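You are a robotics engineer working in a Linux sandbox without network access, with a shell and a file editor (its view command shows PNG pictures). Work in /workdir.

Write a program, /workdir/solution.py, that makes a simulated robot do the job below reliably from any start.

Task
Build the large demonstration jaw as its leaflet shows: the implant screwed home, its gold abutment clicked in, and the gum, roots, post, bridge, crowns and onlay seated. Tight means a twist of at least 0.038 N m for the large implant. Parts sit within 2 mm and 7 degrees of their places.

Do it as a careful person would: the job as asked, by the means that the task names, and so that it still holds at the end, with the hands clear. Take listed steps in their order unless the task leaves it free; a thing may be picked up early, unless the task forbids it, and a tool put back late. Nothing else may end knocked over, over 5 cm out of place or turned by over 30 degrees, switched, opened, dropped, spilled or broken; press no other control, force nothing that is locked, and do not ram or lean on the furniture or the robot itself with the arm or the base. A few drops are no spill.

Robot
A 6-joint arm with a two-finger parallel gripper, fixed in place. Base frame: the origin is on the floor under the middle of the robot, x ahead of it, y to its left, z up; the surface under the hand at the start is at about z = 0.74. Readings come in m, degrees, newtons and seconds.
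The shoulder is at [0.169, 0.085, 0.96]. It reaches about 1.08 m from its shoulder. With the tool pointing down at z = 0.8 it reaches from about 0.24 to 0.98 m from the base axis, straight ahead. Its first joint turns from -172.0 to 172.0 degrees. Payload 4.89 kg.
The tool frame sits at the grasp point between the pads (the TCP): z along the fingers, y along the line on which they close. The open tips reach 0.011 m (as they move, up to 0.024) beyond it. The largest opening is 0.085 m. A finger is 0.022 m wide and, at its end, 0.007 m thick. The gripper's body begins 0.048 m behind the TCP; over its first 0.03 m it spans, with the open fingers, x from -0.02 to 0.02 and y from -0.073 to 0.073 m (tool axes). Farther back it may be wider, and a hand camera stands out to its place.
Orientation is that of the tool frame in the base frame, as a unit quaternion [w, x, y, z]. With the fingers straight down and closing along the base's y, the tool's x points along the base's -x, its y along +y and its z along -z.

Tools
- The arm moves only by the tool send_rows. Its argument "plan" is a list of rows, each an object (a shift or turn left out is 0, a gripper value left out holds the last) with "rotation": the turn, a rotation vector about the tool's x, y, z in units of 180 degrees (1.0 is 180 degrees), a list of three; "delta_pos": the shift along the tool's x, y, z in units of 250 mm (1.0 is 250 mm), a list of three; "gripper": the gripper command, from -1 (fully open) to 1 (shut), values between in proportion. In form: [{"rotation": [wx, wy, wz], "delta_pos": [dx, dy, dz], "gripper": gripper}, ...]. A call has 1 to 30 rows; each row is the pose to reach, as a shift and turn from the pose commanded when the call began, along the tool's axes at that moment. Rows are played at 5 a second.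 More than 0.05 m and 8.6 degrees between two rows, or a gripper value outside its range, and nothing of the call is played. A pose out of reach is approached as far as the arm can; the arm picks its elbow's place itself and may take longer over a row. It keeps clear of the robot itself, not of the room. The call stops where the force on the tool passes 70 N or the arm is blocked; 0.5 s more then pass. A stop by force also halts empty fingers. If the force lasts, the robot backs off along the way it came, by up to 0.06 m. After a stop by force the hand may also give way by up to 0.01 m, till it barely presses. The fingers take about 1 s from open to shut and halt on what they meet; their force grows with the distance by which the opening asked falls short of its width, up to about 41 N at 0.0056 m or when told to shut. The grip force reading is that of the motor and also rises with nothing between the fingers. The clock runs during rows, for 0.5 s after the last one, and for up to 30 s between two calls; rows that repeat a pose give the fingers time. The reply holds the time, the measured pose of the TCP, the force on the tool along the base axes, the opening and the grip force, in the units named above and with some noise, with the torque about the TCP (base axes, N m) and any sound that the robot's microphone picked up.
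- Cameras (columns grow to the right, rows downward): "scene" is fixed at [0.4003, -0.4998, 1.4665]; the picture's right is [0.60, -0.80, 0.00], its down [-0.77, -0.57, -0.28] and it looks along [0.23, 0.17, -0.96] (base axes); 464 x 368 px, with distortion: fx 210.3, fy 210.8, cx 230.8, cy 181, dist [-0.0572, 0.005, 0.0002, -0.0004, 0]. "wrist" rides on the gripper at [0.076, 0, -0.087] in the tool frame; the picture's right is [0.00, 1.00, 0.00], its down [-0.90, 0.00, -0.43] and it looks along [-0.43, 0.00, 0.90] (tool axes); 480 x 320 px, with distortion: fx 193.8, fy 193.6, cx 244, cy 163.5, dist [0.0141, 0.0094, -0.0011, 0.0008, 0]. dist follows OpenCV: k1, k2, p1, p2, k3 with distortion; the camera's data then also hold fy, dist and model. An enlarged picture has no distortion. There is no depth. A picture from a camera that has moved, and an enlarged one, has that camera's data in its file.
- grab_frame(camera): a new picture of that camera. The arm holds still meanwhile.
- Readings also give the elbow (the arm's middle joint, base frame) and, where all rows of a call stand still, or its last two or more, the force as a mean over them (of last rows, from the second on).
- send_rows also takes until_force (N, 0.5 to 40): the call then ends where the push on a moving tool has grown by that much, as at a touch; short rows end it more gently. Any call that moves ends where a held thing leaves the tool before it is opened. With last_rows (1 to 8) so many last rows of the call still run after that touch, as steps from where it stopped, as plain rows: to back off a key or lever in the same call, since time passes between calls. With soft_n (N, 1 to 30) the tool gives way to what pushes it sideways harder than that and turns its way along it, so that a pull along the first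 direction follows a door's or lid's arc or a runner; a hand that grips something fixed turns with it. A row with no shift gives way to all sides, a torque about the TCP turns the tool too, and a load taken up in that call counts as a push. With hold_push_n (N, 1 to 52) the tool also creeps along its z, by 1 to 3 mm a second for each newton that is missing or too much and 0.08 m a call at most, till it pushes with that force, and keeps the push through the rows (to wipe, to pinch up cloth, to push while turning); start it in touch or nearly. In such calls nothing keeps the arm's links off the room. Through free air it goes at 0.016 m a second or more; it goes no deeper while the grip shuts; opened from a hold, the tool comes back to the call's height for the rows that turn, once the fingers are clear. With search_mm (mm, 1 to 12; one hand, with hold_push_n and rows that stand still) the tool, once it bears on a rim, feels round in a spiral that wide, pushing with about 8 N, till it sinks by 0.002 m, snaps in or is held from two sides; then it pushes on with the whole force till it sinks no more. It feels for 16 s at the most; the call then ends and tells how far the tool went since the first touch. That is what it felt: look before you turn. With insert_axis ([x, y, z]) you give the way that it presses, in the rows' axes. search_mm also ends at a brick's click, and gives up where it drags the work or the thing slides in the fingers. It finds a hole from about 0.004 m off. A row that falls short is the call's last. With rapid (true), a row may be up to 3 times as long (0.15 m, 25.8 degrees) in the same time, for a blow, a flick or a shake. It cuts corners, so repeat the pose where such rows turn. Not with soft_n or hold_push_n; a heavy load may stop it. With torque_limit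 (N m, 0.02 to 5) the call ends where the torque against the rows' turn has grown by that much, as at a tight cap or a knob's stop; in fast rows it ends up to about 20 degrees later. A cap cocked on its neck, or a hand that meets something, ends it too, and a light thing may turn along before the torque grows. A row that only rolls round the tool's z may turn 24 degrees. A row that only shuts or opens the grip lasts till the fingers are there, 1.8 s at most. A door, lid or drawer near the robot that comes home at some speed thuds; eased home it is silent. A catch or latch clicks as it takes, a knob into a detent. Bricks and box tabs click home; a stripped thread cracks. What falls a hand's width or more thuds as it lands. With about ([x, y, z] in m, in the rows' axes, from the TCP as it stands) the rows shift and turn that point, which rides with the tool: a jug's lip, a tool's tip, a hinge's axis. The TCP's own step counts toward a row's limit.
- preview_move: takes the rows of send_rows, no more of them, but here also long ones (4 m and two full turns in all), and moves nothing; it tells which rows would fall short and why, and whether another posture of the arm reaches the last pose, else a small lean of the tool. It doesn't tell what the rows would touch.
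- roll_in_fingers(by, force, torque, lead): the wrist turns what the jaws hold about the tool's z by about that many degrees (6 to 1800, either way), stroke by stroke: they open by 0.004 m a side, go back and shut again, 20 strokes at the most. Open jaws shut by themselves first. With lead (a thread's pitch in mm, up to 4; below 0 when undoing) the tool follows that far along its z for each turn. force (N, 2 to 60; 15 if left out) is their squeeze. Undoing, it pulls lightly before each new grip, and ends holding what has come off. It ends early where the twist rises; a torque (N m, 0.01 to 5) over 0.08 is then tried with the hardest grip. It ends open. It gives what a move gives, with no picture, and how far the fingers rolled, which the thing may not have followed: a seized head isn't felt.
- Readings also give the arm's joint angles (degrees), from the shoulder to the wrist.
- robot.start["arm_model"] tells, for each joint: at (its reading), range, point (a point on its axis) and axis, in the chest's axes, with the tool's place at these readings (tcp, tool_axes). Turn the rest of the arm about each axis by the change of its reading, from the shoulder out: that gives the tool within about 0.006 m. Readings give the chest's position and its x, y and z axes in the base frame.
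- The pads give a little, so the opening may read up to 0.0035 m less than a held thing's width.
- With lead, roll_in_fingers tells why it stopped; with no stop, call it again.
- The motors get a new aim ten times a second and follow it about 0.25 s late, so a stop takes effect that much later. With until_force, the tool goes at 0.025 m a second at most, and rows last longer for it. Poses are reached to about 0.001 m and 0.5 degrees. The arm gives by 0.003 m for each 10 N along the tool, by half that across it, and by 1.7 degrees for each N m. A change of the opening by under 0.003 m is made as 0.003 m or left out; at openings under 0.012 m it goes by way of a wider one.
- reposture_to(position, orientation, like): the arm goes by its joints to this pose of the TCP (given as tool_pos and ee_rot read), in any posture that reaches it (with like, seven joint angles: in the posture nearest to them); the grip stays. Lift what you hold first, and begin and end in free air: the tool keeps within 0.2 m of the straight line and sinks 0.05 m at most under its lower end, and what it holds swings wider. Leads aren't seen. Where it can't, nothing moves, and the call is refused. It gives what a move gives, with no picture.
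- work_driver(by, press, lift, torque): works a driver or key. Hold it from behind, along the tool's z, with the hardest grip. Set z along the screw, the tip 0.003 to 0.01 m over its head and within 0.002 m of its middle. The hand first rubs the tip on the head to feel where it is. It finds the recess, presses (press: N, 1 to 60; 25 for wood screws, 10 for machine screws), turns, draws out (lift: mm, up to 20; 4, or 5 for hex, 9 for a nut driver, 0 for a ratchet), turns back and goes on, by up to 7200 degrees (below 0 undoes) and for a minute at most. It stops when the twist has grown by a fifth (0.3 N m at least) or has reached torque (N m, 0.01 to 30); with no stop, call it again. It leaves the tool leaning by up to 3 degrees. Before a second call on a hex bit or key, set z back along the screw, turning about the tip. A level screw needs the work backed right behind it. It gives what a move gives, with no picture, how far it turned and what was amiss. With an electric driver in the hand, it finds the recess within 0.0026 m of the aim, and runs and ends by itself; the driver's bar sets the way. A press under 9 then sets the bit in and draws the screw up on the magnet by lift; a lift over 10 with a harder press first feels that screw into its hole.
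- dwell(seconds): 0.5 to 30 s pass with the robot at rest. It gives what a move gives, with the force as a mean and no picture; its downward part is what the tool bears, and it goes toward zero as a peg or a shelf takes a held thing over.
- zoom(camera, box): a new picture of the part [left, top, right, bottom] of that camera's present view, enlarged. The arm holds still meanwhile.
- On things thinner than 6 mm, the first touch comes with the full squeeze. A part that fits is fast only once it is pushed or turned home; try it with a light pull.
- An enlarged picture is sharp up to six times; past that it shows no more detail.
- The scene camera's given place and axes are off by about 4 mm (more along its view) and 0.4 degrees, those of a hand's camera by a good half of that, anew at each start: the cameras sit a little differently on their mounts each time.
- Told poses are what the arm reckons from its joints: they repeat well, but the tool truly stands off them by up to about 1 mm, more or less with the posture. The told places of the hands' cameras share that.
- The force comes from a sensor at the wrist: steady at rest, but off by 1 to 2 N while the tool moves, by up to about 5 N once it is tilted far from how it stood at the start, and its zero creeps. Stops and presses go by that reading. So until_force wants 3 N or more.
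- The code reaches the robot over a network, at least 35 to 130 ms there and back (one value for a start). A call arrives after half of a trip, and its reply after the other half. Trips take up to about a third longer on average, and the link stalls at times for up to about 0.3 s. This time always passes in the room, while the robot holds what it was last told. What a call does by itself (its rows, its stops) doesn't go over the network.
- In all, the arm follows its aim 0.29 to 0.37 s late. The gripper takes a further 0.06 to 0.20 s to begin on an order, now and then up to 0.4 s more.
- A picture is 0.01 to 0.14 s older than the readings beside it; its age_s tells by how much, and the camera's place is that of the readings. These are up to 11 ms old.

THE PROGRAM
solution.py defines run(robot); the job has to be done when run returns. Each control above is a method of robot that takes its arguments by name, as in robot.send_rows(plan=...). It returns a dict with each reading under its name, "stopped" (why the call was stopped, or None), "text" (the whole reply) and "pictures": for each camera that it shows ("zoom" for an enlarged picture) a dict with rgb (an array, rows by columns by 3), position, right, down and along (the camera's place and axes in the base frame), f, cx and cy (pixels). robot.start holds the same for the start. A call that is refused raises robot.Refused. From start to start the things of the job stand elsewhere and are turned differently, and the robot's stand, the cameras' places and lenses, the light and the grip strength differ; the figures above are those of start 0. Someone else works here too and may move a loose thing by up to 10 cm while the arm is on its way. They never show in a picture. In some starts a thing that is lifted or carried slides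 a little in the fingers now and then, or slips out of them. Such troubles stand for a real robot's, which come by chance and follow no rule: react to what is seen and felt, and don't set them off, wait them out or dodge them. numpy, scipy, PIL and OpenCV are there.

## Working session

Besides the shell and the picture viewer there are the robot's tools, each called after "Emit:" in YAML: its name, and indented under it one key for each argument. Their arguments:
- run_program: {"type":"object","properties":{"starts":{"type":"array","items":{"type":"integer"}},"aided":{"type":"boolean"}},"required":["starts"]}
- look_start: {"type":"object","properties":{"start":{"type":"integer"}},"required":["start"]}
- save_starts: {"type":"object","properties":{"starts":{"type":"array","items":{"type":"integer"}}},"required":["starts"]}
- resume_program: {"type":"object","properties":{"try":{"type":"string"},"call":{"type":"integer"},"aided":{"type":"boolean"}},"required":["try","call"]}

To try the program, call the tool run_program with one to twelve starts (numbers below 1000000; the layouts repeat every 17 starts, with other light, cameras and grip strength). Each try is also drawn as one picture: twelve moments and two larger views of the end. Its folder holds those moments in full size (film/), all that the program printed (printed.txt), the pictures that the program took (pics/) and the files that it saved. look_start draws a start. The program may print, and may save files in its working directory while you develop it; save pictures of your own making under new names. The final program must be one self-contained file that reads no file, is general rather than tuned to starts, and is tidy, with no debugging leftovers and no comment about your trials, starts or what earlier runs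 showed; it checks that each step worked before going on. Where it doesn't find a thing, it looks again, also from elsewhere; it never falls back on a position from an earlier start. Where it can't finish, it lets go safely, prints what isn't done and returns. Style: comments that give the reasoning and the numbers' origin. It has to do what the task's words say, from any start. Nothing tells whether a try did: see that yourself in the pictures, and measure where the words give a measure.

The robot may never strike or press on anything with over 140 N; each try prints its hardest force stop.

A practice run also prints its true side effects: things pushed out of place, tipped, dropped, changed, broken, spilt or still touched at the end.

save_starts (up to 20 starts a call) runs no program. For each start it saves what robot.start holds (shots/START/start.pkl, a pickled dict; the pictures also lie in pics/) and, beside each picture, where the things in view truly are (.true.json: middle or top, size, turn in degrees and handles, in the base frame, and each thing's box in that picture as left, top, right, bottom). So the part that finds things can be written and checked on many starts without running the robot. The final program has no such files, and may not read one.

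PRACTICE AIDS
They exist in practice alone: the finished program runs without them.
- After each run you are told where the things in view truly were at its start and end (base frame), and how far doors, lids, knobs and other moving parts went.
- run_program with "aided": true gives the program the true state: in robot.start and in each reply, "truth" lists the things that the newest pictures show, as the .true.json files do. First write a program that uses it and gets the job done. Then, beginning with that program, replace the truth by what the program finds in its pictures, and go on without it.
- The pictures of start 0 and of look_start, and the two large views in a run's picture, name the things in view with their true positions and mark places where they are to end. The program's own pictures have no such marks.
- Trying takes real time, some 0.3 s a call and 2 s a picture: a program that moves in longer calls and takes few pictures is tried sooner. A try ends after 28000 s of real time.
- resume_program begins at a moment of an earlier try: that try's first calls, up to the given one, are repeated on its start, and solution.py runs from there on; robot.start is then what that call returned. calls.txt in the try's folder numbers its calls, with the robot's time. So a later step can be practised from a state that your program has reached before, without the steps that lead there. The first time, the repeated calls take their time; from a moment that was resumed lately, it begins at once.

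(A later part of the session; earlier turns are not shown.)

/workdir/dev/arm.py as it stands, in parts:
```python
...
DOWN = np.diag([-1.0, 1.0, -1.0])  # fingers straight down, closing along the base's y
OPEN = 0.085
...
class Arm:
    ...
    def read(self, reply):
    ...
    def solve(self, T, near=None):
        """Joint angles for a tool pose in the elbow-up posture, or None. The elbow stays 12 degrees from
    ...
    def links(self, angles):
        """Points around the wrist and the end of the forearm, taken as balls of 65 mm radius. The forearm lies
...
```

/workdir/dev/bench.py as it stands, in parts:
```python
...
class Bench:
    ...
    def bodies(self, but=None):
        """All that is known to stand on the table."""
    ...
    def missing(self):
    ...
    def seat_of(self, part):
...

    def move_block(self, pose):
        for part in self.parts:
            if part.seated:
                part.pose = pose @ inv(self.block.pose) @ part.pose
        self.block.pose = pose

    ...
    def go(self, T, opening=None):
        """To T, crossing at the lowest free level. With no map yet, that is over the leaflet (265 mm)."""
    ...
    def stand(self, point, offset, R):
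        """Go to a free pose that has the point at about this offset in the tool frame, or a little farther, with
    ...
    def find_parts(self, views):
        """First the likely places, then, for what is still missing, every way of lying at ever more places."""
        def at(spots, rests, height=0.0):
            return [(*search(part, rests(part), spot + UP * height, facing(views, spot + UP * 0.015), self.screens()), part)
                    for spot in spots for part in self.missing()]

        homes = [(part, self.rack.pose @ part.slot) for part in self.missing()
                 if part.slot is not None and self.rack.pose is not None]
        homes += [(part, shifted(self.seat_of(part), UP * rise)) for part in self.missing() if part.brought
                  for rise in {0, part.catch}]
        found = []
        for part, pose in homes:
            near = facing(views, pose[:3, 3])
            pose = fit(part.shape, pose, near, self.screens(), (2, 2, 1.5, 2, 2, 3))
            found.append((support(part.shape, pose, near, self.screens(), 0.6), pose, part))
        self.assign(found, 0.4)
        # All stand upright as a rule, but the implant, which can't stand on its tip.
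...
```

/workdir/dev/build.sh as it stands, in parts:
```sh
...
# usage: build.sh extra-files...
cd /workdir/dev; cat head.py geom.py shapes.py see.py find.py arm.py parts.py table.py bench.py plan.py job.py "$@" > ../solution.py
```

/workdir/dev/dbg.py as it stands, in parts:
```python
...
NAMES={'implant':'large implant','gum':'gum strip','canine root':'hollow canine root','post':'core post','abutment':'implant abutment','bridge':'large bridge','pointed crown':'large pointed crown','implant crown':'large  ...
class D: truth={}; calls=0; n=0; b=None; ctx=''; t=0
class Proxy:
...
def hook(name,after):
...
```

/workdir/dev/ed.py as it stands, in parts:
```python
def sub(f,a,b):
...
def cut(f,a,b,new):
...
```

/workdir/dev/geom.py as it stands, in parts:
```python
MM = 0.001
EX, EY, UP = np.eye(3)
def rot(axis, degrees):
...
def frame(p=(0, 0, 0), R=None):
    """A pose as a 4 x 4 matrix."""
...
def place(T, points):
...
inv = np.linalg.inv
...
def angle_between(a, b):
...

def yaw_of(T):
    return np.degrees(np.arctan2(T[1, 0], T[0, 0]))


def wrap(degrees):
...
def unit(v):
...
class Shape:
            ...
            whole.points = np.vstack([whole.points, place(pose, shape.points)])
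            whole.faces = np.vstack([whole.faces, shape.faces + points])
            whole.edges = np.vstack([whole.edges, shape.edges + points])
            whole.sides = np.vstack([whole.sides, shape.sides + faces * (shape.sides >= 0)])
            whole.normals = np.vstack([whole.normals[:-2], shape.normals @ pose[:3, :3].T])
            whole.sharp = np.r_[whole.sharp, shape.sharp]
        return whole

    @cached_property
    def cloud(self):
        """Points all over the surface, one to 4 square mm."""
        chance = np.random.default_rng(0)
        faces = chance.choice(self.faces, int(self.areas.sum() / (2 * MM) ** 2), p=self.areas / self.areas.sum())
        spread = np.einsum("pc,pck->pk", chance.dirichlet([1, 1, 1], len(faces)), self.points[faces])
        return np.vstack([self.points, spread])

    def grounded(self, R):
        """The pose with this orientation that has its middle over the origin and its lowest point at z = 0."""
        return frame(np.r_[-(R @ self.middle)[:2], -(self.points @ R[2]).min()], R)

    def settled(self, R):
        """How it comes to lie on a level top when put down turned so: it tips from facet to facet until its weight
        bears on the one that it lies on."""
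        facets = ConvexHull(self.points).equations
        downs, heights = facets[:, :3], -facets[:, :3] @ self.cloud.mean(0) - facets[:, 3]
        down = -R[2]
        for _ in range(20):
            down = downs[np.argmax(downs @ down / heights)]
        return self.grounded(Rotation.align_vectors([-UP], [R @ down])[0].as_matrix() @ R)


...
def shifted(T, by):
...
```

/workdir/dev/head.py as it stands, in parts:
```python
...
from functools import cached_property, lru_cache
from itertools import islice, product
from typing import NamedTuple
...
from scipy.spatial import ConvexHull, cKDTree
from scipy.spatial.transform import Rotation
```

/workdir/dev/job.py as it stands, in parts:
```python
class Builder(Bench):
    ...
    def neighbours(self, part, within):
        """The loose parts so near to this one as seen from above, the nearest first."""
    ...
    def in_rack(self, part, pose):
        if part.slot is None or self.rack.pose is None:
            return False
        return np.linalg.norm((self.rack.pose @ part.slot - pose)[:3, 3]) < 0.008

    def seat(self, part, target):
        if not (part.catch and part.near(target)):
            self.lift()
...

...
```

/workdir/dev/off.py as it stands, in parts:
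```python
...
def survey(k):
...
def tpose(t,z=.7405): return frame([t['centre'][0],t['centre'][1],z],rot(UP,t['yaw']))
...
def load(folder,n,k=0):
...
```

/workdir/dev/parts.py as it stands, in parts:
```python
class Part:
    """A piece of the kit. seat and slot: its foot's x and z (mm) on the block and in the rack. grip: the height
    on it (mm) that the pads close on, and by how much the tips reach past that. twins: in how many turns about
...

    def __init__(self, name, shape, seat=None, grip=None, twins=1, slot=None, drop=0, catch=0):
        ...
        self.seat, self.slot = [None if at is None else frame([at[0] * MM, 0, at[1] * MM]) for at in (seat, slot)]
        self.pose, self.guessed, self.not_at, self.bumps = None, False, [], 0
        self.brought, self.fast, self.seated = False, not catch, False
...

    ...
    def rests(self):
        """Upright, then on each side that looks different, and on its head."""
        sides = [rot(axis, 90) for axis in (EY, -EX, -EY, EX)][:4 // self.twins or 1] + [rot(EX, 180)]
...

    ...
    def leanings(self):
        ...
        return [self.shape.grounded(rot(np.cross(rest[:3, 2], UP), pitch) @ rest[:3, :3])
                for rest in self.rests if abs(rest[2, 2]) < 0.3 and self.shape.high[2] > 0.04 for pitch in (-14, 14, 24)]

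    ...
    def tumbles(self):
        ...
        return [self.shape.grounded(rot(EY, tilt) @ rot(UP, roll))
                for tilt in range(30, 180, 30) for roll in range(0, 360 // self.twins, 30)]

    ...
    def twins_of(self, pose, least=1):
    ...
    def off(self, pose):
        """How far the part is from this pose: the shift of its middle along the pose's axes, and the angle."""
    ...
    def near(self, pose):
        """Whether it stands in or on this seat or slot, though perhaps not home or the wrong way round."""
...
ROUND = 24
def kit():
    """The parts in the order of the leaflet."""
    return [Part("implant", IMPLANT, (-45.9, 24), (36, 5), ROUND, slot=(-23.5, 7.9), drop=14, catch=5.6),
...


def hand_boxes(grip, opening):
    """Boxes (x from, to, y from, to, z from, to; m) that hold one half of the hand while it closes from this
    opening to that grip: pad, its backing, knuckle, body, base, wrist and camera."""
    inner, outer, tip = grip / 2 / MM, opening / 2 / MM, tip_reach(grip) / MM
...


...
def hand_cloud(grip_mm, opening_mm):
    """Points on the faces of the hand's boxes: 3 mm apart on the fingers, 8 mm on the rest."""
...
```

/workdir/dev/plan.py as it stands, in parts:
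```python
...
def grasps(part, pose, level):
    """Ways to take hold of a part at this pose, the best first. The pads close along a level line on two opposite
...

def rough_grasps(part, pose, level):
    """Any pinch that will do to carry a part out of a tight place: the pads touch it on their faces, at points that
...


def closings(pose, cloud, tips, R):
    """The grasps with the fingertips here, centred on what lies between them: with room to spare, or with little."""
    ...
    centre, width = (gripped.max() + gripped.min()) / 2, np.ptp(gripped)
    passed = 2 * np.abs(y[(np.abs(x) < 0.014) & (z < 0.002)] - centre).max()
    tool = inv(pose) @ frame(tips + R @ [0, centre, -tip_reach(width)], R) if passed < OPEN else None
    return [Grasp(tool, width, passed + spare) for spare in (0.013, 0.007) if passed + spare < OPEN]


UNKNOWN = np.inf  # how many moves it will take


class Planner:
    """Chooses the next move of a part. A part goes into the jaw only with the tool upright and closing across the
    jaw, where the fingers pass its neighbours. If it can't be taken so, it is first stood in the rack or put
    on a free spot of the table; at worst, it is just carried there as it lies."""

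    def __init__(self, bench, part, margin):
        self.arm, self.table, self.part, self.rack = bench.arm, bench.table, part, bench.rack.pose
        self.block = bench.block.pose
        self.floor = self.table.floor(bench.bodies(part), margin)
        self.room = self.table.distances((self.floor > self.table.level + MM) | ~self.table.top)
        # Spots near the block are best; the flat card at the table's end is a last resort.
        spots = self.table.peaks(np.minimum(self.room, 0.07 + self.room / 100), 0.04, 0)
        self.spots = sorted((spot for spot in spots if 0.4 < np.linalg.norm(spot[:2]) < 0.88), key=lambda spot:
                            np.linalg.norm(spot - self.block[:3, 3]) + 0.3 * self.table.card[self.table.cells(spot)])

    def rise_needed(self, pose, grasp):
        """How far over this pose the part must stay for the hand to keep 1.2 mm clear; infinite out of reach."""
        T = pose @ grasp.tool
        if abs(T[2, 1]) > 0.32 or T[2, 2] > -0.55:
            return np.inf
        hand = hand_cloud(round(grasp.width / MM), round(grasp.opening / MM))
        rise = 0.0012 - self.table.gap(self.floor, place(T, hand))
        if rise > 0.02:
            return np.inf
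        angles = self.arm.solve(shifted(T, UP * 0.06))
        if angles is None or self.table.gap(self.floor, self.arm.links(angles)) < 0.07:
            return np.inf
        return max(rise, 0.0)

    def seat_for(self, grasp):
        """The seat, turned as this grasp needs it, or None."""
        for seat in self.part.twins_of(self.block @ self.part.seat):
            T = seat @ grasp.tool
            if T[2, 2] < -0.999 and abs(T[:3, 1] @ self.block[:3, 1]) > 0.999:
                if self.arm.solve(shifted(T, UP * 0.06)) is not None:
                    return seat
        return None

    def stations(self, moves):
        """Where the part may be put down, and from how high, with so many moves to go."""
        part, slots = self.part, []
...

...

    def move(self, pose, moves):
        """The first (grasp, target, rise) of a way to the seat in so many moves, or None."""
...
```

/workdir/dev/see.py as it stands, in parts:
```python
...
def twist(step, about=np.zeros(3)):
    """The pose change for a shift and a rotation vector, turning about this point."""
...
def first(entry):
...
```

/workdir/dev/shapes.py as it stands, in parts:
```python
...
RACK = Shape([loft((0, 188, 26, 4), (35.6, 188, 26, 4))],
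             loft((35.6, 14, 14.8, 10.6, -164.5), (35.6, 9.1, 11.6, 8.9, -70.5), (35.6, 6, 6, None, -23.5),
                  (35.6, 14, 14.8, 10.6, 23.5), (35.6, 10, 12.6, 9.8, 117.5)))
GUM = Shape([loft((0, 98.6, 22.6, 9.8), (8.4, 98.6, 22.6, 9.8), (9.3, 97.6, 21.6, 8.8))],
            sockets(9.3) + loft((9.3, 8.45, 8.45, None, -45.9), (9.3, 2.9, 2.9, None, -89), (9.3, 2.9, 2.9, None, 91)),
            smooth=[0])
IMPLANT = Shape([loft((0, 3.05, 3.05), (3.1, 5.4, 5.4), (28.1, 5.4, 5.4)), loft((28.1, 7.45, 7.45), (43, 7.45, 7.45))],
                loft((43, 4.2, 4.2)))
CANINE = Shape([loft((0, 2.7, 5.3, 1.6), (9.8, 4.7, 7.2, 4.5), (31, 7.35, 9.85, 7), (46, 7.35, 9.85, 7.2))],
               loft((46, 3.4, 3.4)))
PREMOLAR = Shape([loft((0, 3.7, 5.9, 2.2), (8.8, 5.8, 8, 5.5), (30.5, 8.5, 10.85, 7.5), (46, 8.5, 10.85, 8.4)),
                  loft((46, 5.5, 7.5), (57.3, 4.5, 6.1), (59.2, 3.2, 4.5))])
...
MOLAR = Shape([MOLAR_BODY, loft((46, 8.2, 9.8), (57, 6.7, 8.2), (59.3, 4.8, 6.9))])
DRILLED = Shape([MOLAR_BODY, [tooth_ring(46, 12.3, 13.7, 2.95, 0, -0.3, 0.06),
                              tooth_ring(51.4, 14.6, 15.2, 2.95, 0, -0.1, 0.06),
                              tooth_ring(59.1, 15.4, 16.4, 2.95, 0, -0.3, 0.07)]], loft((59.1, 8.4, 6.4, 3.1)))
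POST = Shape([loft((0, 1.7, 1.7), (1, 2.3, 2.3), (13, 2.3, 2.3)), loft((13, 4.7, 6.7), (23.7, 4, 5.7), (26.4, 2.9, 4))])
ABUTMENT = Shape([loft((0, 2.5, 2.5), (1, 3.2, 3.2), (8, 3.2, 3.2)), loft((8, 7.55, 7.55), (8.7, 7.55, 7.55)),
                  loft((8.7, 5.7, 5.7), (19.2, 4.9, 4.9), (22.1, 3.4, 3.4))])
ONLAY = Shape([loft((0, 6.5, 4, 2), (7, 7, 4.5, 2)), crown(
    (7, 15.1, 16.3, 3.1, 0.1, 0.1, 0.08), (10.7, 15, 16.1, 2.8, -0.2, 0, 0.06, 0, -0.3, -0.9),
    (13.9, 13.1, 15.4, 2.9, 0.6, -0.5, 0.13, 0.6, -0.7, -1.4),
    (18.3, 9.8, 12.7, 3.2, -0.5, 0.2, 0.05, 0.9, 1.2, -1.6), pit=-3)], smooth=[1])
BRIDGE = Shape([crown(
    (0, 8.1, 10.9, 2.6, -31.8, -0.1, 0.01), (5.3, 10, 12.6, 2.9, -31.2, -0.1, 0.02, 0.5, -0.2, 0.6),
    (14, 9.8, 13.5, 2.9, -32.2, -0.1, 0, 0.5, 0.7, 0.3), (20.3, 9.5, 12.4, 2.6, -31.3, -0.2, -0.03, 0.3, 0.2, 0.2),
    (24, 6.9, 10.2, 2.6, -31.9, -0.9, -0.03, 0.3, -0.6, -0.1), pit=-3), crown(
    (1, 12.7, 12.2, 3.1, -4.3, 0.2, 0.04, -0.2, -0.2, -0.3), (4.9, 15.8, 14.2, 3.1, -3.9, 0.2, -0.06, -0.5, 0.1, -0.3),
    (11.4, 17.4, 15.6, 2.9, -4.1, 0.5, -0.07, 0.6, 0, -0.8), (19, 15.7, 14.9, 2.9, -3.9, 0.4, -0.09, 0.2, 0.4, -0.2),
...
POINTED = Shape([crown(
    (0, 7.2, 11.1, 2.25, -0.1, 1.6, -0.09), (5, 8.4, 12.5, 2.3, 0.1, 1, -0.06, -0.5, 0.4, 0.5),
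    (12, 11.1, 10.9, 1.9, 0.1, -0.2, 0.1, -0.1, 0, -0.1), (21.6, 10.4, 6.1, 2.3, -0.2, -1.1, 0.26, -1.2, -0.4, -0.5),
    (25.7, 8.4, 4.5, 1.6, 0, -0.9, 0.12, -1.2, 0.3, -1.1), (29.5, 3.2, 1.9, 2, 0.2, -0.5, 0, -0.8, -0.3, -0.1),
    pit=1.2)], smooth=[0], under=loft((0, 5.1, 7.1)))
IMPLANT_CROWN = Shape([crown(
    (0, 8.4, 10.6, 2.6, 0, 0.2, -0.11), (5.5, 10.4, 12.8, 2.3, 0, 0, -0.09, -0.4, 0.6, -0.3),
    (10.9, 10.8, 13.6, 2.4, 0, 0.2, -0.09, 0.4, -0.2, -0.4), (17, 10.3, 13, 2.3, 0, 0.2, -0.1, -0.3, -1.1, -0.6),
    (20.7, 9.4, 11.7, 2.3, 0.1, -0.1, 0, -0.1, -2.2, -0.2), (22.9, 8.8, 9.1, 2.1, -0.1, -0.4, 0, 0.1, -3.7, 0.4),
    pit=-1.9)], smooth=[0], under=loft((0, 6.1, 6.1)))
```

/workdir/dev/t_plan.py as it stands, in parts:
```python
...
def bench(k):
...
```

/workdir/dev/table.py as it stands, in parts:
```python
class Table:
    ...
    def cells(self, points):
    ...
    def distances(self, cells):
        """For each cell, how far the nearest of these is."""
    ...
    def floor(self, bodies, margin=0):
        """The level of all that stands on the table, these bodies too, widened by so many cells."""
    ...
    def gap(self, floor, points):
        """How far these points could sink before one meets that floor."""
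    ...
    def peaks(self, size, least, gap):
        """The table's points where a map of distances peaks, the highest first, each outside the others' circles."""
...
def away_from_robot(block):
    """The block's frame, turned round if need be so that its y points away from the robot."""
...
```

```bash
cd /workdir/dev; cat > drop.py <<'E'

# ---- development: made-up slips ----
_get=Proxy.__getattr__
def getattr_(s,n):
    f=_get(s,n)
    if n!='send_rows': return f
    def g(**k):
        b=D.b
        if not hasattr(D,'rng'):
            D.rng=np.random.default_rng(int(s.start['pictures']['scene']['rgb'].sum())+DROPSEED); D.left=None; D.done=set(); D.cur=None
        if not b or not b.held: D.cur=None; return f(**k)
        if D.cur is None:
            D.cur=b.held; D.left=None
            if b.held.name not in D.done and D.rng.random()<DROPS.get(b.held.name,DROPS['*']): D.left=int(D.rng.integers(12,62))
        if D.left is None or 'torque_limit' in k or k.get('until_force',0)>8 or 'gripper' in k['plan'][0]: return f(**k)
        if D.left>=len(k['plan']): D.left-=len(k['plan']); return f(**k)
        k['plan']=k['plan'][:max(D.left,1)]; D.left=None; r=f(**k)
        if r['stopped']: return r
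        D.done.add(b.held.name); w=r['grip_width']; z={'delta_pos':[0,0,0],'rotation':[0,0,0]}
        f(plan=[dict(z,gripper=float(np.clip(1-2*(w+.012)/OPEN,-1,1)))]*3); r=f(plan=[dict(z,gripper=1)]*3)
        t=D.truth.get(NAMES.get(b.held.name,b.held.name))
        print('   ## DROP',b.held.name,'from',place(inv(b.block.pose),r['tool_pos'])*1000,'w %.0f'%(r['grip_width']*1000),'call',D.calls)
        r=dict(r); r['stopped']='the held thing left the tool'; return r
    return g
Proxy.__getattr__=getattr_
def a_survey2(s,b,r):
    for n in getattr(D,'done',set())-getattr(D,'shown',set()):
        t=D.truth.get(NAMES.get(n,n)); p=next(p for p in s.parts if p.name==n)
        if t: print('   ## LIES',n,place(inv(s.block.pose),t['centre'])*1000,'tilt',t['tilt'],'found' if p.pose is not None and np.linalg.norm(p.middle-t['centre'])<.012 else 'NOT FOUND')
    D.shown=set(getattr(D,'done',set()))
hook('survey',a_survey2)
DROPSEED=0
DROPS={'*':0.3}
E
sed -E 's/ at \[[^]]*\]//g; s/ r0//g' /tmp/r1.txt /tmp/r2.txt | cut -c1-190 | awk 'NR%4==1 || /NOPLAN/ || !/seat/'; ps aux | grep t_rests | head
```

```text
agent     7143  0.0  0.0   4320  2672 ?        S    01:57   0:00 grep t_rests
```

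```bash
kill -- -$(cat /tmp/bash_jobs.1000/7cf971c733ac/pid); cd /workdir/dev; export OMP_NUM_THREADS=1 OPENBLAS_NUM_THREADS=1
cat > t_rests.py <<'E'
exec(open('/workdir/dev/t_noplan.py').read().split("if __name__")[0])
b,_=load('026_start28',4,28)
for i in map(int,sys.argv[1:]):
    p=b.parts[i]; keep=p.pose
    for rest in p.rests:
        s=''; t0=time.time()
        for h in (10,100,200,290):
            p.pose=b.block.pose@frame([-.038,-.165,0],rot(UP,h))@rest
            P=Planner(b,p,1)
            s+=str(next((n for n in (1,2,3) if P.move(p.pose,n)),'-'))
        print(p.name,'up',np.round(rest[2,:3],2),s,'%.0fs'%(time.time()-t0),flush=True)
    p.pose=keep
E
(timeout 500 python3 t_rests.py 0 2 3 4 5 6 7 > /tmp/r1.txt &  timeout 500 python3 t_rests.py 8 9 10 11 1 > /tmp/r2.txt; wait); cat /tmp/r1.txt /tmp/r2.txt
```

```text
implant up [0. 0. 1.] 1111 0s
implant up [-1.    0.    0.08] 2322 1s
implant up [ 0.  0. -1.] ---- 26s
canine root up [0. 0. 1.] 1111 0s
canine root up [-0.99  0.    0.12] 3322 1s
canine root up [ 0.   -0.99  0.12] 3223 0s
canine root up [ 0.  0. -1.] ---- 7s
premolar root up [0. 0. 1.] 1111 0s
premolar root up [-1.  0.  0.] 3322 1s
premolar root up [ 0. -1.  0.] 3223 1s
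premolar root up [ 0.  0. -1.] ---- 9s
molar root up [0. 0. 1.] 1111 0s
molar root up [-1.    0.   -0.01] 3322 1s
molar root up [ 0. -1.  0.] 3223 1s
molar root up [ 0.  0. -1.] ---- 9s
drilled molar up [0. 0. 1.] 1111 0s
drilled molar up [-0.99  0.01  0.11] 3322 1s
drilled molar up [ 0.   -0.99  0.1 ] 2223 0s
drilled molar up [0.99 0.01 0.11] 2233 1s
drilled molar up [0.   0.99 0.12] 2332 1s
drilled molar up [ 0.  0. -1.] ---- 0s
post up [0. 0. 1.] 1111 0s
post up [-1.    0.   -0.06] ---- 15s
post up [ 0.   -1.   -0.09] ---- 17s
post up [ 0.  0. -1.] ---- 9s
abutment up [0. 0. 1.] 1111 0s
abutment up [-0.97  0.   -0.24] ---- 15s
abutment up [ 0.  0. -1.] ---- 25s
bridge up [0. 0. 1.] 1111 0s
bridge up [-0.99  0.08  0.1 ] ---- 202s
bridge up [ 0.02 -1.    0.  ] ---- 185s
```

```bash
cd /workdir/dev; export OMP_NUM_THREADS=1 OPENBLAS_NUM_THREADS=1
sed -i 's/for h in (10,100,200,290)/for h in (10,100)/' t_rests.py
(timeout 500 python3 t_rests.py 9 10  > /tmp/r1.txt &  timeout 500 python3 t_rests.py 11 > /tmp/r2.txt; wait); cat /tmp/r1.txt /tmp/r2.txt; python3 -c "
import pickle,numpy as np
s=pickle.load(open('/workdir/shots/0/start.pkl','rb')); print(s['arm_model'])"
```

```text
pointed crown up [0. 0. 1.] 11 0s
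pointed crown up [-1.   -0.04 -0.06] -- 10s
pointed crown up [-0.1  -0.88 -0.47] -- 5s
pointed crown up [ 1.   -0.04  0.01] 22 0s
pointed crown up [-0.13  0.94 -0.33] -- 5s
implant crown up [0. 0. 1.] 11 0s
implant crown up [-0.99 -0.1  -0.1 ] -- 10s
implant crown up [ 0.07 -0.99 -0.1 ] -- 10s
implant crown up [ 0.99 -0.1  -0.1 ] -- 10s
implant crown up [ 0.06  1.   -0.08] -- 10s
onlay up [0. 0. 1.] 11 0s
onlay up [-0.78  0.07 -0.63] -- 5s
onlay up [ 0.   -0.89 -0.46] -- 4s
onlay up [ 0.88  0.06 -0.48] -- 4s
onlay up [-0.01  1.   -0.08] -- 7s
onlay up [-0.    0.06 -1.  ] -- 9s
{'at': [-52.19, -16.3, 0.0, 120.25, 104.0, 89.98, -52.15], 'range': [[-170.0, 170.0], [-95.0, 112.0], [0.0, 0.0], [2.0, 164.0], [-66.0, 273.0], [-170.0, 170.0], [-175.0, 175.0]], 'point': [[0.06, 0.0, 0.0], [0.169, 0.0846, 0.0], [0.169, 0.0846, 0.0], [-0.0076, 0.0985, 0.4079], [0.2256, -0.2021, 0.3134], [0.326, -0.1242, 0.3134], [0.3874, -0.2033, 0.2135]], 'axis': [[0.0, 0.0, 1.0], [0.7901, 0.613, 0.0], [0.0, 0.0, 0.0], [0.7901, 0.613, 0.0], [-0.7901, -0.613, 0.0], [-0.613, 0.7901, -0.0009], [0.0009, -0.0004, -1.0]], 'slides': [False, False, False, False, False, False, False], 'tcp': [0.3875, -0.2033, 0.0714], 'tool_axes': [[-1.0, 0.0008, -0.0009], [0.0008, 1.0, -0.0004], [0.0009, -0.0004, -1.0]]}
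```

```bash
cd /workdir/dev; export OMP_NUM_THREADS=1 OPENBLAS_NUM_THREADS=1; cat > /tmp/t2.py <<'E'
exec(open('/workdir/dev/off.py').read())
for k in range(17):
    V,T,S=survey(k); B=away_from_robot(tpose(T[NAMES['block']]))
    r=T[NAMES['rack']]; print(k,'block r %.2f'%np.linalg.norm(B[:2,3]),'y vs radial %.0f'%wrap(yaw_of(B)+90-np.degrees(np.arctan2(B[1,3],B[0,3]-.06))),'rack',np.round(place(inv(B),r['centre'])[:2]*1000),'%.0f'%wrap(r['yaw']-yaw_of(B)))
from collections import Counter
Rs=Rotation.random(600,random_state=0).as_matrix()
for p in kit():
    ups=[p.shape.settled(R)[2,:3] for R in Rs]; cl=[]
    for u in ups:
        for c in cl:
            if min(angle_between(rot(UP,360*k/p.twins)@u,c[0]) for k in range(p.twins))<20: c[1]+=1; break
        else: cl.append([u,1])
    print(p.name,[('%.0f@%.0f'%(angle_between(u,UP),np.degrees(np.arctan2(u[1],u[0]))),n) for u,n in sorted(cl,key=lambda c:-c[1])])
E
python3 /tmp/t2.py
```

```text
0 block r 0.80 y vs radial 51 rack [ -24. -103.] 0
1 block r 0.73 y vs radial 38 rack [  42. -105.] -4
2 block r 0.75 y vs radial -27 rack [-25. -92.] 4
3 block r 0.72 y vs radial 46 rack [   9. -119.] 3
4 block r 0.75 y vs radial 38 rack [  30. -126.] 2
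5 block r 0.72 y vs radial 33 rack [  25. -116.] 5
6 block r 0.79 y vs radial 34 rack [   1. -120.] 6
7 block r 0.72 y vs radial 42 rack [ 37. -92.] -3
8 block r 0.86 y vs radial 41 rack [ -32. -121.] -2
9 block r 0.78 y vs radial 38 rack [ -23. -101.] -6
10 block r 0.77 y vs radial 42 rack [ 35. -98.] -1
11 block r 0.73 y vs radial 37 rack [-64. -87.] 1
12 block r 0.76 y vs radial 43 rack [ 33. -95.] 7
13 block r 0.71 y vs radial 38 rack [  21. -114.] 6
14 block r 0.68 y vs radial 34 rack [ 50. -87.] 3
15 block r 0.78 y vs radial 44 rack [  13. -111.] 1
16 block r 0.83 y vs radial 37 rack [  -0. -115.] 0
implant [('85@77', 574), ('180@-180', 22), ('0@-53', 4)]
gum [('180@-80', 272), ('0@31', 253), ('90@90', 37), ('90@-90', 35), ('90@180', 2), ('90@0', 1)]
canine root [('83@0', 458), ('83@83', 87), ('83@-67', 26), ('180@-180', 25), ('0@-53', 4)]
premolar root [('90@0', 423), ('90@82', 122), ('91@-67', 48), ('0@-53', 5), ('180@-180', 2)]
molar root [('90@0', 285), ('84@90', 199), ('90@128', 41), ('90@67', 39), ('90@-143', 18), ('0@-73', 12), ('180@-180', 6)]
drilled molar [('84@1', 147), ('84@179', 127), ('84@-90', 108), ('83@90', 102), ('180@-180', 59), ('83@142', 19), ('83@-137', 11), ('83@52', 11), ('0@-53', 9), ('82@-53', 7)]
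post [('94@-0', 560), ('95@-90', 17), ('180@-180', 10), ('70@90', 10), ('0@-53', 3)]
abutment [('104@77', 384), ('58@-167', 198), ('180@58', 9), ('0@-73', 9)]
bridge [('0@-9', 155), ('178@136', 147), ('78@88', 118), ('96@-89', 115), ('128@-90', 34), ('125@90', 21), ('84@175', 5), ('76@5', 4), ('102@8', 1)]
pointed crown [('118@-83', 215), ('100@46', 67), ('0@-89', 62), ('109@82', 60), ('104@124', 49), ('71@-178', 48), ('75@14', 32), ('99@145', 31), ('76@-18', 17), ('93@-178', 15), ('81@154', 4)]
implant crown [('96@-6', 217), ('96@-174', 190), ('0@-9', 81), ('95@87', 57), ('82@-85', 27), ('96@57', 14), ('96@123', 11), ('97@-109', 3)]
onlay [('176@90', 139), ('129@175', 74), ('118@4', 72), ('29@-90', 64), ('117@-90', 57), ('30@90', 54), ('0@-91', 40), ('38@180', 36), ('39@-0', 36), ('95@89', 14), ('102@-141', 6), ('85@5', 5), ('95@114', 3)]
```

```bash
cd /workdir/dev; export OMP_NUM_THREADS=1 OPENBLAS_NUM_THREADS=1; mkdir -p /tmp/bak1; cp *.py /tmp/bak1/; cat > /tmp/e.py <<'E'
exec(open('/workdir/dev/ed.py').read())
sub('geom.py','''    def settled(self, R):
        """How it comes to lie on a level top when put down turned so: it tips from facet to facet until its weight
        bears on the one that it lies on."""
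        facets = ConvexHull(self.points).equations
        downs, heights = facets[:, :3], -facets[:, :3] @ self.cloud.mean(0) - facets[:, 3]
        down = -R[2]
''','''    @cached_property
    def facets(self):
        """Of its hull: their normals, and their distances from its centre."""
        planes = ConvexHull(self.points).equations
        return planes[:, :3], -planes[:, :3] @ self.cloud.mean(0) - planes[:, 3]

    def settled(self, R):
        """Its orientation once it has been put down turned so: it tips from facet to facet until its weight bears
        on the one that it lies on."""
        (downs, heights), down = self.facets, -R[2]
''')
sub('geom.py','''        return self.grounded(Rotation.align_vectors([-UP], [R @ down])[0].as_matrix() @ R)''','''        return Rotation.align_vectors([-UP], [R @ down])[0].as_matrix() @ R''')
sub('geom.py','''def yaw_of(T):''','''def tilt_of(T):
    return angle_between(T[:3, 2], UP)


def yaw_of(T):''')
cut('parts.py','''        """Upright, then on each side''','''    @cached_property
    def leanings''','''        """Upright, then every other way of lying that looks different, the likeliest first."""
        fallen = [self.shape.settled(tumble[:3, :3]) for tumble in self.tumbles]
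        rests = [np.eye(4)]
        for R in sorted(fallen, key=lambda R: -sum(R[2] @ other[2] > 0.98 for other in fallen)):
            if all(angle_between(R[2], twin[2, :3]) > 25 for rest in rests for twin in self.twins_of(rest)):
                rests.append(frame(R=R))
        return [self.shape.grounded(rest[:3, :3]) for rest in rests]

''')
sub('parts.py','''                for rest in self.rests if abs(rest[2, 2]) < 0.3 and self.shape.high[2] > 0.04 for pitch in (-14, 14, 24)]''','''                for rest in self.rests[1:4] if abs(rest[2, 2]) < 0.3 and self.shape.high[2] > 0.04 for pitch in (-14, 14, 24)]''')
sub('parts.py','''for tilt in range(30, 180, 30) for roll''','''for tilt in range(30, 181, 30) for roll''')
cut('parts.py','''    """A piece of the kit.''','''        self.pose, self.guessed''','''    """A piece of the kit. seat and home: its foot's x and z (mm) on the block and in the rack. grip: the height
    on it (mm) that the pads close on, and by how much the tips reach past that. twins: in how many turns about
    its axis it looks the same. catch: how far (mm) over its seat it comes to bear on a thread or a snap.
    slot: where in the rack it can be stood up, if not at home; it may be let go there from so high (drop, mm)
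    and so far from upright (slant, degrees)."""

    def __init__(self, name, shape, seat=None, grip=None, twins=1, catch=0, home=None, slot=None, drop=0, slant=0):
        self.name, self.shape, self.twins = name, shape, twins
        self.catch, self.drop, self.slant = catch * MM, drop * MM, slant
        self.seat, self.home, self.slot = [frame([at[0] * MM, 0, at[1] * MM]) if at else None
                                           for at in (seat, home, drop and (slot or home))]
''')
cut('parts.py','''    """The parts in the order of the leaflet."""''','''

def hand_boxes''','''    """The parts in the order of the leaflet. The abutment's peg is short, so it is stood up in the implant's wide
    hole, where its flange rights it."""
    return [Part("implant", IMPLANT, (-45.9, 24), (36, 5), ROUND, catch=5.6, home=(-23.5, 7.9), drop=14),
            Part("gum", GUM, (0, 52), (4.5, 3.3)),
            Part("canine root", CANINE, (-70, 21), (41, 5), 2, home=(-70.5, 5), drop=16),
            Part("premolar root", PREMOLAR, (-22.1, 21), (42, 5), 2, home=(117.5, 5), drop=16),
            Part("molar root", MOLAR, (35.5, 21), (42, 5), 2, home=(-164.5, 5), drop=16),
            Part("drilled molar", DRILLED, (68.9, 21), (55, 6), home=(23.5, 5), drop=16),
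            Part("post", POST, (-70, 54), (19, 4), 2, home=(-117.5, 23), drop=9),
            Part("abutment", ABUTMENT, (-45.9, 59.9), (15, 4), ROUND, catch=5.5, home=(70.5, 28.4),
                 slot=(-23.5, 27.6), drop=4, slant=28),
            Part("bridge", BRIDGE, (9.2, 67), (12, 8)),
            Part("pointed crown", POINTED, (-70, 67.4), (7, 4.5)),
            Part("implant crown", IMPLANT_CROWN, (-45.9, 67.4), (12, 8)),
            Part("onlay", ONLAY, (68.9, 73), (12, 2.8), home=(164.5, 28.4))]
''')
sub('bench.py','''        homes = [(part, self.rack.pose @ part.slot) for part in self.missing()
                 if part.slot is not None and self.rack.pose is not None]
''','''        homes = [(part, hole) for part in self.missing() for hole in self.holes(part)]
''')
sub('bench.py','''    def move_block(self, pose):''','''    def holes(self, part):
        """Where in the rack the part may stand."""
        return [self.rack.pose @ hole for hole in (part.home, part.slot) if hole is not None and self.rack.pose is not None]

    def move_block(self, pose):''')
cut('job.py','''        if part.slot is None or self.rack.pose is None:''','''
    def seat(self''','''        return any(np.linalg.norm((hole - pose)[:3, 3]) < 0.008 for hole in self.holes(part))
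''')
cut('plan.py','def rough_grasps','def closings','''def pinches(part, pose, level, lines, leans):
    """Any grasps that close along these level lines and will do to carry a fallen part, the surest first. The pads
    touch it at least 1.5 mm inside their faces, at points that are opposite to within the 20 degrees that their
    friction safely holds."""
    cloud, middle = place(pose, part.shape.cloud), place(pose, part.shape.middle)
    heights = np.linspace(max(cloud[:, 2].min(), level) + 0.0014, cloud[:, 2].max() - 0.004, 5)
    scored = []
    for line, lean in product(lines, leans):
        z = rot(line, lean) @ -UP
        R = np.c_[np.cross(line, z), line, z]
        for aside, height in product(np.linspace(-1, 1, 19) * part.shape.radius, heights):
            tips = np.r_[middle[:2] + aside * unit(R[:2, 0]), height + 0.011 * abs(R[2, 0])]
            x, y, z = ((cloud - tips) @ R).T
            inset = np.minimum(0.011 - np.abs(x), -z)
            between = y[inset > 0]
            if len(between) and np.ptp(between) > 0.008:
                touches = [(side * y > (side * between).max() - 0.0005) & (inset > 0.0015) for side in (1, -1)]
                if all(touch.any() for touch in touches):
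                    skew = cdist(*[np.c_[x[touch], z[touch]] for touch in touches]).min() / np.ptp(between)
                    sure = min(0.005, *[inset[touch].max() for touch in touches]) - 0.01 * skew - 1e-5 * abs(lean)
                    scored += [(sure - 0.01 * abs(aside), tips, R)] * bool(skew < 0.36)
    for _, tips, R in sorted(scored, key=first, reverse=True):
        yield from closings(pose, cloud, tips, R)


''')
cut('plan.py','''    passed = 2 * np.abs''','''    tool = inv(pose)''','''    # The fingers come straight down, so a leaning pad passes more of the part than it ends up on.
    slid = x + R[2, 0] / R[2, 2] * (0.002 - z)
    passed = 2 * np.abs(y[(np.minimum(x, slid) < 0.014) & (np.maximum(x, slid) > -0.014) & (z < 0.002)] - centre).max()
''')
cut('plan.py','UNKNOWN = np.inf',None,'''class Planner:
    """Chooses the next move of a part, as (grasp, target, rise), or None. A part goes into the jaw only with the tool
    upright and closing across the jaw, where the fingers pass its neighbours. If it can't be taken so, it is first
    stood in the rack or on the table, turned towards upright, or just carried to a better spot."""

    def __init__(self, bench, part, margin):
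        self.arm, self.table, self.part, self.block = bench.arm, bench.table, part, bench.block.pose
        self.floor = self.table.floor(bench.bodies(part), margin)
        self.room = self.table.distances((self.floor > self.table.level + MM) | ~self.table.top)
        # Spots near the block are best; the flat card at the table's end is a last resort.
        spots = self.table.peaks(np.minimum(self.room, 0.07 + self.room / 100), 0.04, 0)
        self.spots = sorted((spot for spot in spots if 0.4 < np.linalg.norm(spot[:2]) < 0.88), key=lambda spot:
                            np.linalg.norm(spot - self.block[:3, 3]) + 0.3 * self.table.card[self.table.cells(spot)])
        self.slots = []
        if part.slot is not None and bench.rack.pose is not None:
            slot = bench.rack.pose @ part.slot
            if self.floor[self.table.cells(slot[:3, 3])] < bench.rack.pose[2, 3] + RACK.high[2] + 0.002:
                self.slots = part.twins_of(slot, 8 if part.shape is POST else 2)  # the post's pin is round

    def rise_needed(self, pose, grasp, most=0.0):
        """How far over this pose the part must stay for the hand to keep 1.2 mm clear. None if that is over the most,
        if the tool leans by over 18 degrees sideways or 72 in all, or if the arm can't get there."""
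        T = pose @ grasp.tool
        if abs(T[2, 1]) > 0.32 or T[2, 2] > -0.3:
            return None
        hand = hand_cloud(round(grasp.width / MM), round(grasp.opening / MM))
        for points in (hand[::41], hand):
            rise = 0.0012 - self.table.gap(self.floor, place(T, points))
            if rise > most:
                return None
        angles = self.arm.solve(shifted(T, UP * 0.06))
        if angles is None or self.table.gap(self.floor, self.arm.links(angles)) < 0.07:
            return None
        return max(rise, 0.0)

    def on_table(self, R, count=32):
        """Free places for the part when it is turned so in the block's frame, at eight headings. It may fall by 2 mm."""
        rest = self.part.shape.grounded(R)
        poses = (frame(spot, self.block[:3, :3] @ rot(UP, heading)) @ rest
                 for spot in self.spots for heading in (0, 180, 90, 270, 45, 135, 225, 315))
        free = (pose for pose in poses if self.room[self.table.cells(place(pose, self.part.shape.points))].min() > 0.012)
        return [(pose, 0.002) for pose in islice(free, count)]

    def match(self, pose, holds, stations, leads_on=None):
        """The first of these grasps that takes the part to one of these (station, drop) from which there is a way on."""
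        dead = set()
        for grasp in holds:
            if len(dead) < len(stations) and self.rise_needed(pose, grasp) is not None:
                for number, (station, drop) in enumerate(stations):
                    rise = None if number in dead else self.rise_needed(station, grasp, drop)
                    if rise is not None:
                        if leads_on is None or leads_on(station):
                            return grasp, station, rise
                        dead.add(number)
        return None

    def seating(self, pose):
        part = self.part
        for grasp in grasps(part, pose, self.table.level):
            for seat in part.twins_of(self.block @ part.seat):
                T = seat @ grasp.tool
                if (T[2, 2] < -0.999 and abs(T[:3, 1] @ self.block[:3, 1]) > 0.999
                        and self.arm.solve(shifted(T, UP * 0.06)) is not None
                        and (pose is part.pose and part.near(seat) or self.rise_needed(pose, grasp) is not None)):
                    return grasp, seat, 0.0
        return None

    def staging(self, pose):
        """Stand it where it can be taken to its seat from."""
        stations = [(slot, self.part.drop) for slot in self.slots] or self.on_table(np.eye(3))
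        return self.match(pose, grasps(self.part, pose, self.table.level), stations, self.seating)

    def righting(self, pose):
        """Turn a fallen part about the line between the pads: into its slot, or else until it comes to lie more nearly
        upright, also if it should tip 10 degrees back or on as it is let go."""
        part, shape, tilt = self.part, self.part.shape, tilt_of(pose)
        R = self.block[:3, :3].T @ pose[:3, :3]
        for turn in range(0, 360 if tilt > 160 else 1, 45) if tilt > 18 else ():
            line = rot(UP, turn) @ unit(np.cross(R[:, 2], UP) + 1e-6 * EX)
            in_slot, on_table = [], {}
            for left in np.arange(0, tilt - 17, 7):
                if left <= part.slant:
                    # It is tilted about the middle of its peg, and raised so that its flange clears the rim.
                    slant = twist(np.r_[0, 0, shape.high[0] * np.sin(np.radians(left)), np.radians(left) * line @ R], 0.004 * UP)
                    in_slot += [(slot @ slant, part.drop) for slot in self.slots]
                ends = [tilt_of(shape.settled(rot(line, tilt - left + sway) @ R)) for sway in (-10, 0, 10)]
                if max(ends) < tilt - 25 and np.ptp(ends) < 25:
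                    on_table.setdefault(round(max(ends) / 25), []).extend(self.on_table(rot(line, tilt - left) @ R))
            lines = [side * self.block[:3, :3] @ line for side in (1, -1)]
            holds = list(pinches(part, pose, self.table.level, lines, range(-70, 71, 7)))
            for stations in [in_slot] + [on_table[end] for end in sorted(on_table)]:
                move = self.match(pose, holds, stations)
                if move:
                    return move
        return None

    def shifting(self, pose):
        """Carry it, more or less as it lies, to where one of the other moves can be made."""
        part, R = self.part, self.block[:3, :3].T @ pose[:3, :3]

        def leads_on(station):
            lying = frame(np.r_[place(station, part.shape.middle)[:2], self.table.level])
            lying = lying @ part.shape.grounded(part.shape.settled(station[:3, :3]))
            return self.seating(lying) or self.staging(lying) or self.righting(lying)

        lines = [rot(UP, turn) @ EX for turn in range(0, 360, 15)]
        holds = chain(grasps(part, pose, self.table.level), pinches(part, pose, self.table.level, lines, (0, 20, -20)))
        return self.match(pose, holds, self.on_table(part.shape.settled(R)) + self.on_table(R), leads_on)


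def next_move(bench, part, aside=False):
    """Few moves are better than many, but a margin (in cells of 2 mm) is better than none, and it grows
    each time that the fingers have met something. Also returns whether the target is the seat."""
    seating, staging, righting, shifting = Planner.seating, Planner.staging, Planner.righting, Planner.shifting
    for kind, margin in ((seating, 2), (seating, 1), (staging, 2), (seating, 0), (staging, 1), (righting, 2), (shifting, 2),
                         (righting, 1), (shifting, 1), (staging, 0), (shifting, 0)):
        move = not (aside and kind is seating) and kind(Planner(bench, part, margin + part.bumps), part.pose)
        if move:
            return *move, kind is seating
    return None
''')
sub('head.py','import islice, product','import chain, islice, product')
sub('head.py','from scipy.spatial.transform','from scipy.spatial.distance import cdist\nfrom scipy.spatial.transform')
E
python3 /tmp/e.py
cat > t_rests.py <<'E'
exec(open('/workdir/dev/off.py').read())
def chain_(b,p):
    s=''; t0=time.time()
    for i in range(6):
        m=next_move(b,p)
        if not m: s+=' NOPLAN'; break
        g,target,rise,final=m; A,Z=p.pose@g.tool,target@g.tool
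        if final: s+=' seat'; break
        rack=b.in_rack(p,target); R=target[:3,:3]
        p.pose=min(b.holes(p),key=lambda h:np.linalg.norm(h-target)) if rack and tilt_of(target)>1 else target if rack else frame(np.r_[place(target,p.shape.middle)[:2],b.table.level])@p.shape.grounded(p.shape.settled(R))
        s+=' [%.0f>%.0f r%.0f t%.0f>%.0f%s]'%(tilt_of(A@frame(R=DOWN))*np.sign(A[2,0]),tilt_of(Z@frame(R=DOWN))*np.sign(Z[2,0]),rise*1000,tilt_of(target),tilt_of(p.pose),' rack'*rack)
    return s+' %.0fs'%(time.time()-t0)
if __name__=='__main__':
  b,_=load('026_start28',4,28)
  for i in map(int,sys.argv[1:]):
    p=b.parts[i]
    for q in b.parts[:i]: q.pose=b.seat_of(q); q.seated=True
    for rest in p.rests[1:]:
        for h in (10,130):
            p.pose=b.block.pose@frame([-.038,-.165,0],rot(UP,h))@rest; u=rest[2,:3]
            print(p.name,'%.0f@%.0f'%(tilt_of(rest),np.degrees(np.arctan2(u[1],u[0]))),chain_(b,p),flush=True)
E
(timeout 550 python3 t_rests.py 6 7 9 > /tmp/r1.txt 2>&1 &  timeout 550 python3 t_rests.py 10 11 > /tmp/r2.txt 2>&1; wait); cat /tmp/r1.txt /tmp/r2.txt
```

```text
post 94@180  [-35>59 r7 t0>0 rack] seat 1s
post 94@180  [0>0 r0 t94>94] [35>-59 r9 t0>0 rack] seat 4s
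post 180@0  [-0>47 r2 t133>94] [0>0 r0 t94>94] [35>-59 r7 t0>0 rack] seat 5s
post 180@0  [0>40 r1 t140>94] [-0>-0 r0 t94>94] [49>-45 r7 t0>0 rack] seat 5s
post 95@90  [-35>60 r9 t0>0 rack] seat 1s
post 95@90  [0>67 r1 t28>70] [0>70 r7 t0>0 rack] seat 2s
post 70@90  [0>70 r7 t0>0 rack] seat 0s
post 70@90  [0>70 r7 t0>0 rack] seat 0s
abutment 104@180  [0>69 r2 t35>58] [-7>51 r0 t0>0 rack] seat 5s
abutment 104@180  [0>69 r2 t35>58] [45>-13 r4 t0>0 rack] seat 4s
abutment 58@180  [45>-13 r4 t0>0 rack] seat 0s
abutment 58@180  [-7>51 r0 t0>0 rack] seat 1s
abutment 180@58  [-0>40 r2 t140>104] [0>69 r2 t35>58] [-7>51 r4 t0>0 rack] seat 13s
abutment 180@58  [-0>40 r2 t140>104] [0>69 r2 t35>58] [-7>51 r0 t0>0 rack] seat 14s
pointed crown 118@-97  [-0>0 r0 t118>118] [-21>69 r0 t28>0] seat 3s
pointed crown 118@-97  [-21>69 r1 t28>0] seat 1s
pointed crown 102@135  [-14>67 r0 t21>0] seat 1s
pointed crown 102@135  [-14>67 r0 t21>0] seat 1s
pointed crown 109@98  [-21>67 r2 t21>0] seat 1s
pointed crown 109@98  [-21>67 r2 t21>0] seat 1s
pointed crown 100@46  [-35>65 r1 t0>0] seat 0s
pointed crown 100@46  [-7>72 r0 t21>0] seat 1s
pointed crown 73@-167  [-12>61 r0 t0>0] seat 0s
pointed crown 73@-167  [-12>61 r0 t0>0] seat 0s
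pointed crown 74@166  [35>-39 r0 t0>0] seat 1s
pointed crown 74@166  [-12>62 r0 t0>0] seat 0s
pointed crown 90@-2  [-7>69 r2 t14>0] seat 1s
pointed crown 90@-2  [-7>69 r2 t14>0] seat 1s
pointed crown 76@19  [-12>64 r0 t0>0] seat 0s
pointed crown 76@19  [-12>64 r1 t0>0] seat 0s
implant crown 96@-6  [-24>72 r2 t0>0] seat 0s
implant crown 96@-6  [-24>72 r2 t0>0] seat 0s
implant crown 96@-174  [-7>68 r0 t21>0] seat 1s
implant crown 96@-174  [-7>68 r0 t21>0] seat 1s
implant crown 95@87  [0>67 r0 t28>0] seat 1s
implant crown 95@87  [0>67 r0 t28>0] seat 1s
implant crown 96@123  [-0>68 r0 t28>0] seat 1s
implant crown 96@123  [0>68 r0 t28>0] seat 1s
implant crown 96@57  [-0>68 r0 t28>0] seat 1s
implant crown 96@57  [0>68 r0 t28>0] seat 1s
implant crown 96@-86  [-0>68 r0 t28>0] seat 1s
implant crown 96@-86  [-0>68 r0 t28>0] seat 1s
onlay 176@90  [70>-43 r0 t63>30] [0>30 r0 t0>0] seat 5s
onlay 176@90  [-0>71 r0 t106>118] [0>62 r0 t56>39] [-0>39 r1 t0>0] seat 16s
onlay 30@90  [0>30 r0 t0>0] seat 0s
onlay 30@90  [-0>30 r0 t0>0] seat 0s
onlay 29@-90  [0>29 r0 t0>0] seat 0s
onlay 29@-90  [0>29 r0 t0>0] seat 0s
onlay 129@175  [0>66 r1 t63>38] [0>38 r1 t0>0] seat 2s
onlay 129@175  [0>66 r1 t63>38] [0>38 r1 t0>0] seat 3s
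onlay 118@4  [-0>62 r0 t56>39] [0>39 r1 t0>0] seat 3s
onlay 118@4  [-35>69 r0 t14>0] seat 3s
onlay 117@-90  [0>61 r0 t56>29] [0>29 r0 t0>0] seat 3s
onlay 117@-90  [0>68 r2 t49>29] [-0>29 r0 t0>0] seat 3s
onlay 38@180  [0>38 r1 t0>0] seat 0s
onlay 38@180  [0>38 r1 t0>0] seat 0s
onlay 39@-0  [0>39 r1 t0>0] seat 0s
onlay 39@-0  [-0>39 r1 t0>0] seat 0s
onlay 96@116  [-14>68 r1 t14>0] seat 1s
onlay 96@116  [-14>68 r1 t14>0] seat 1s
onlay 94@91  [-14>66 r1 t14>0] seat 1s
onlay 94@91  [-14>66 r1 t14>0] seat 1s
```

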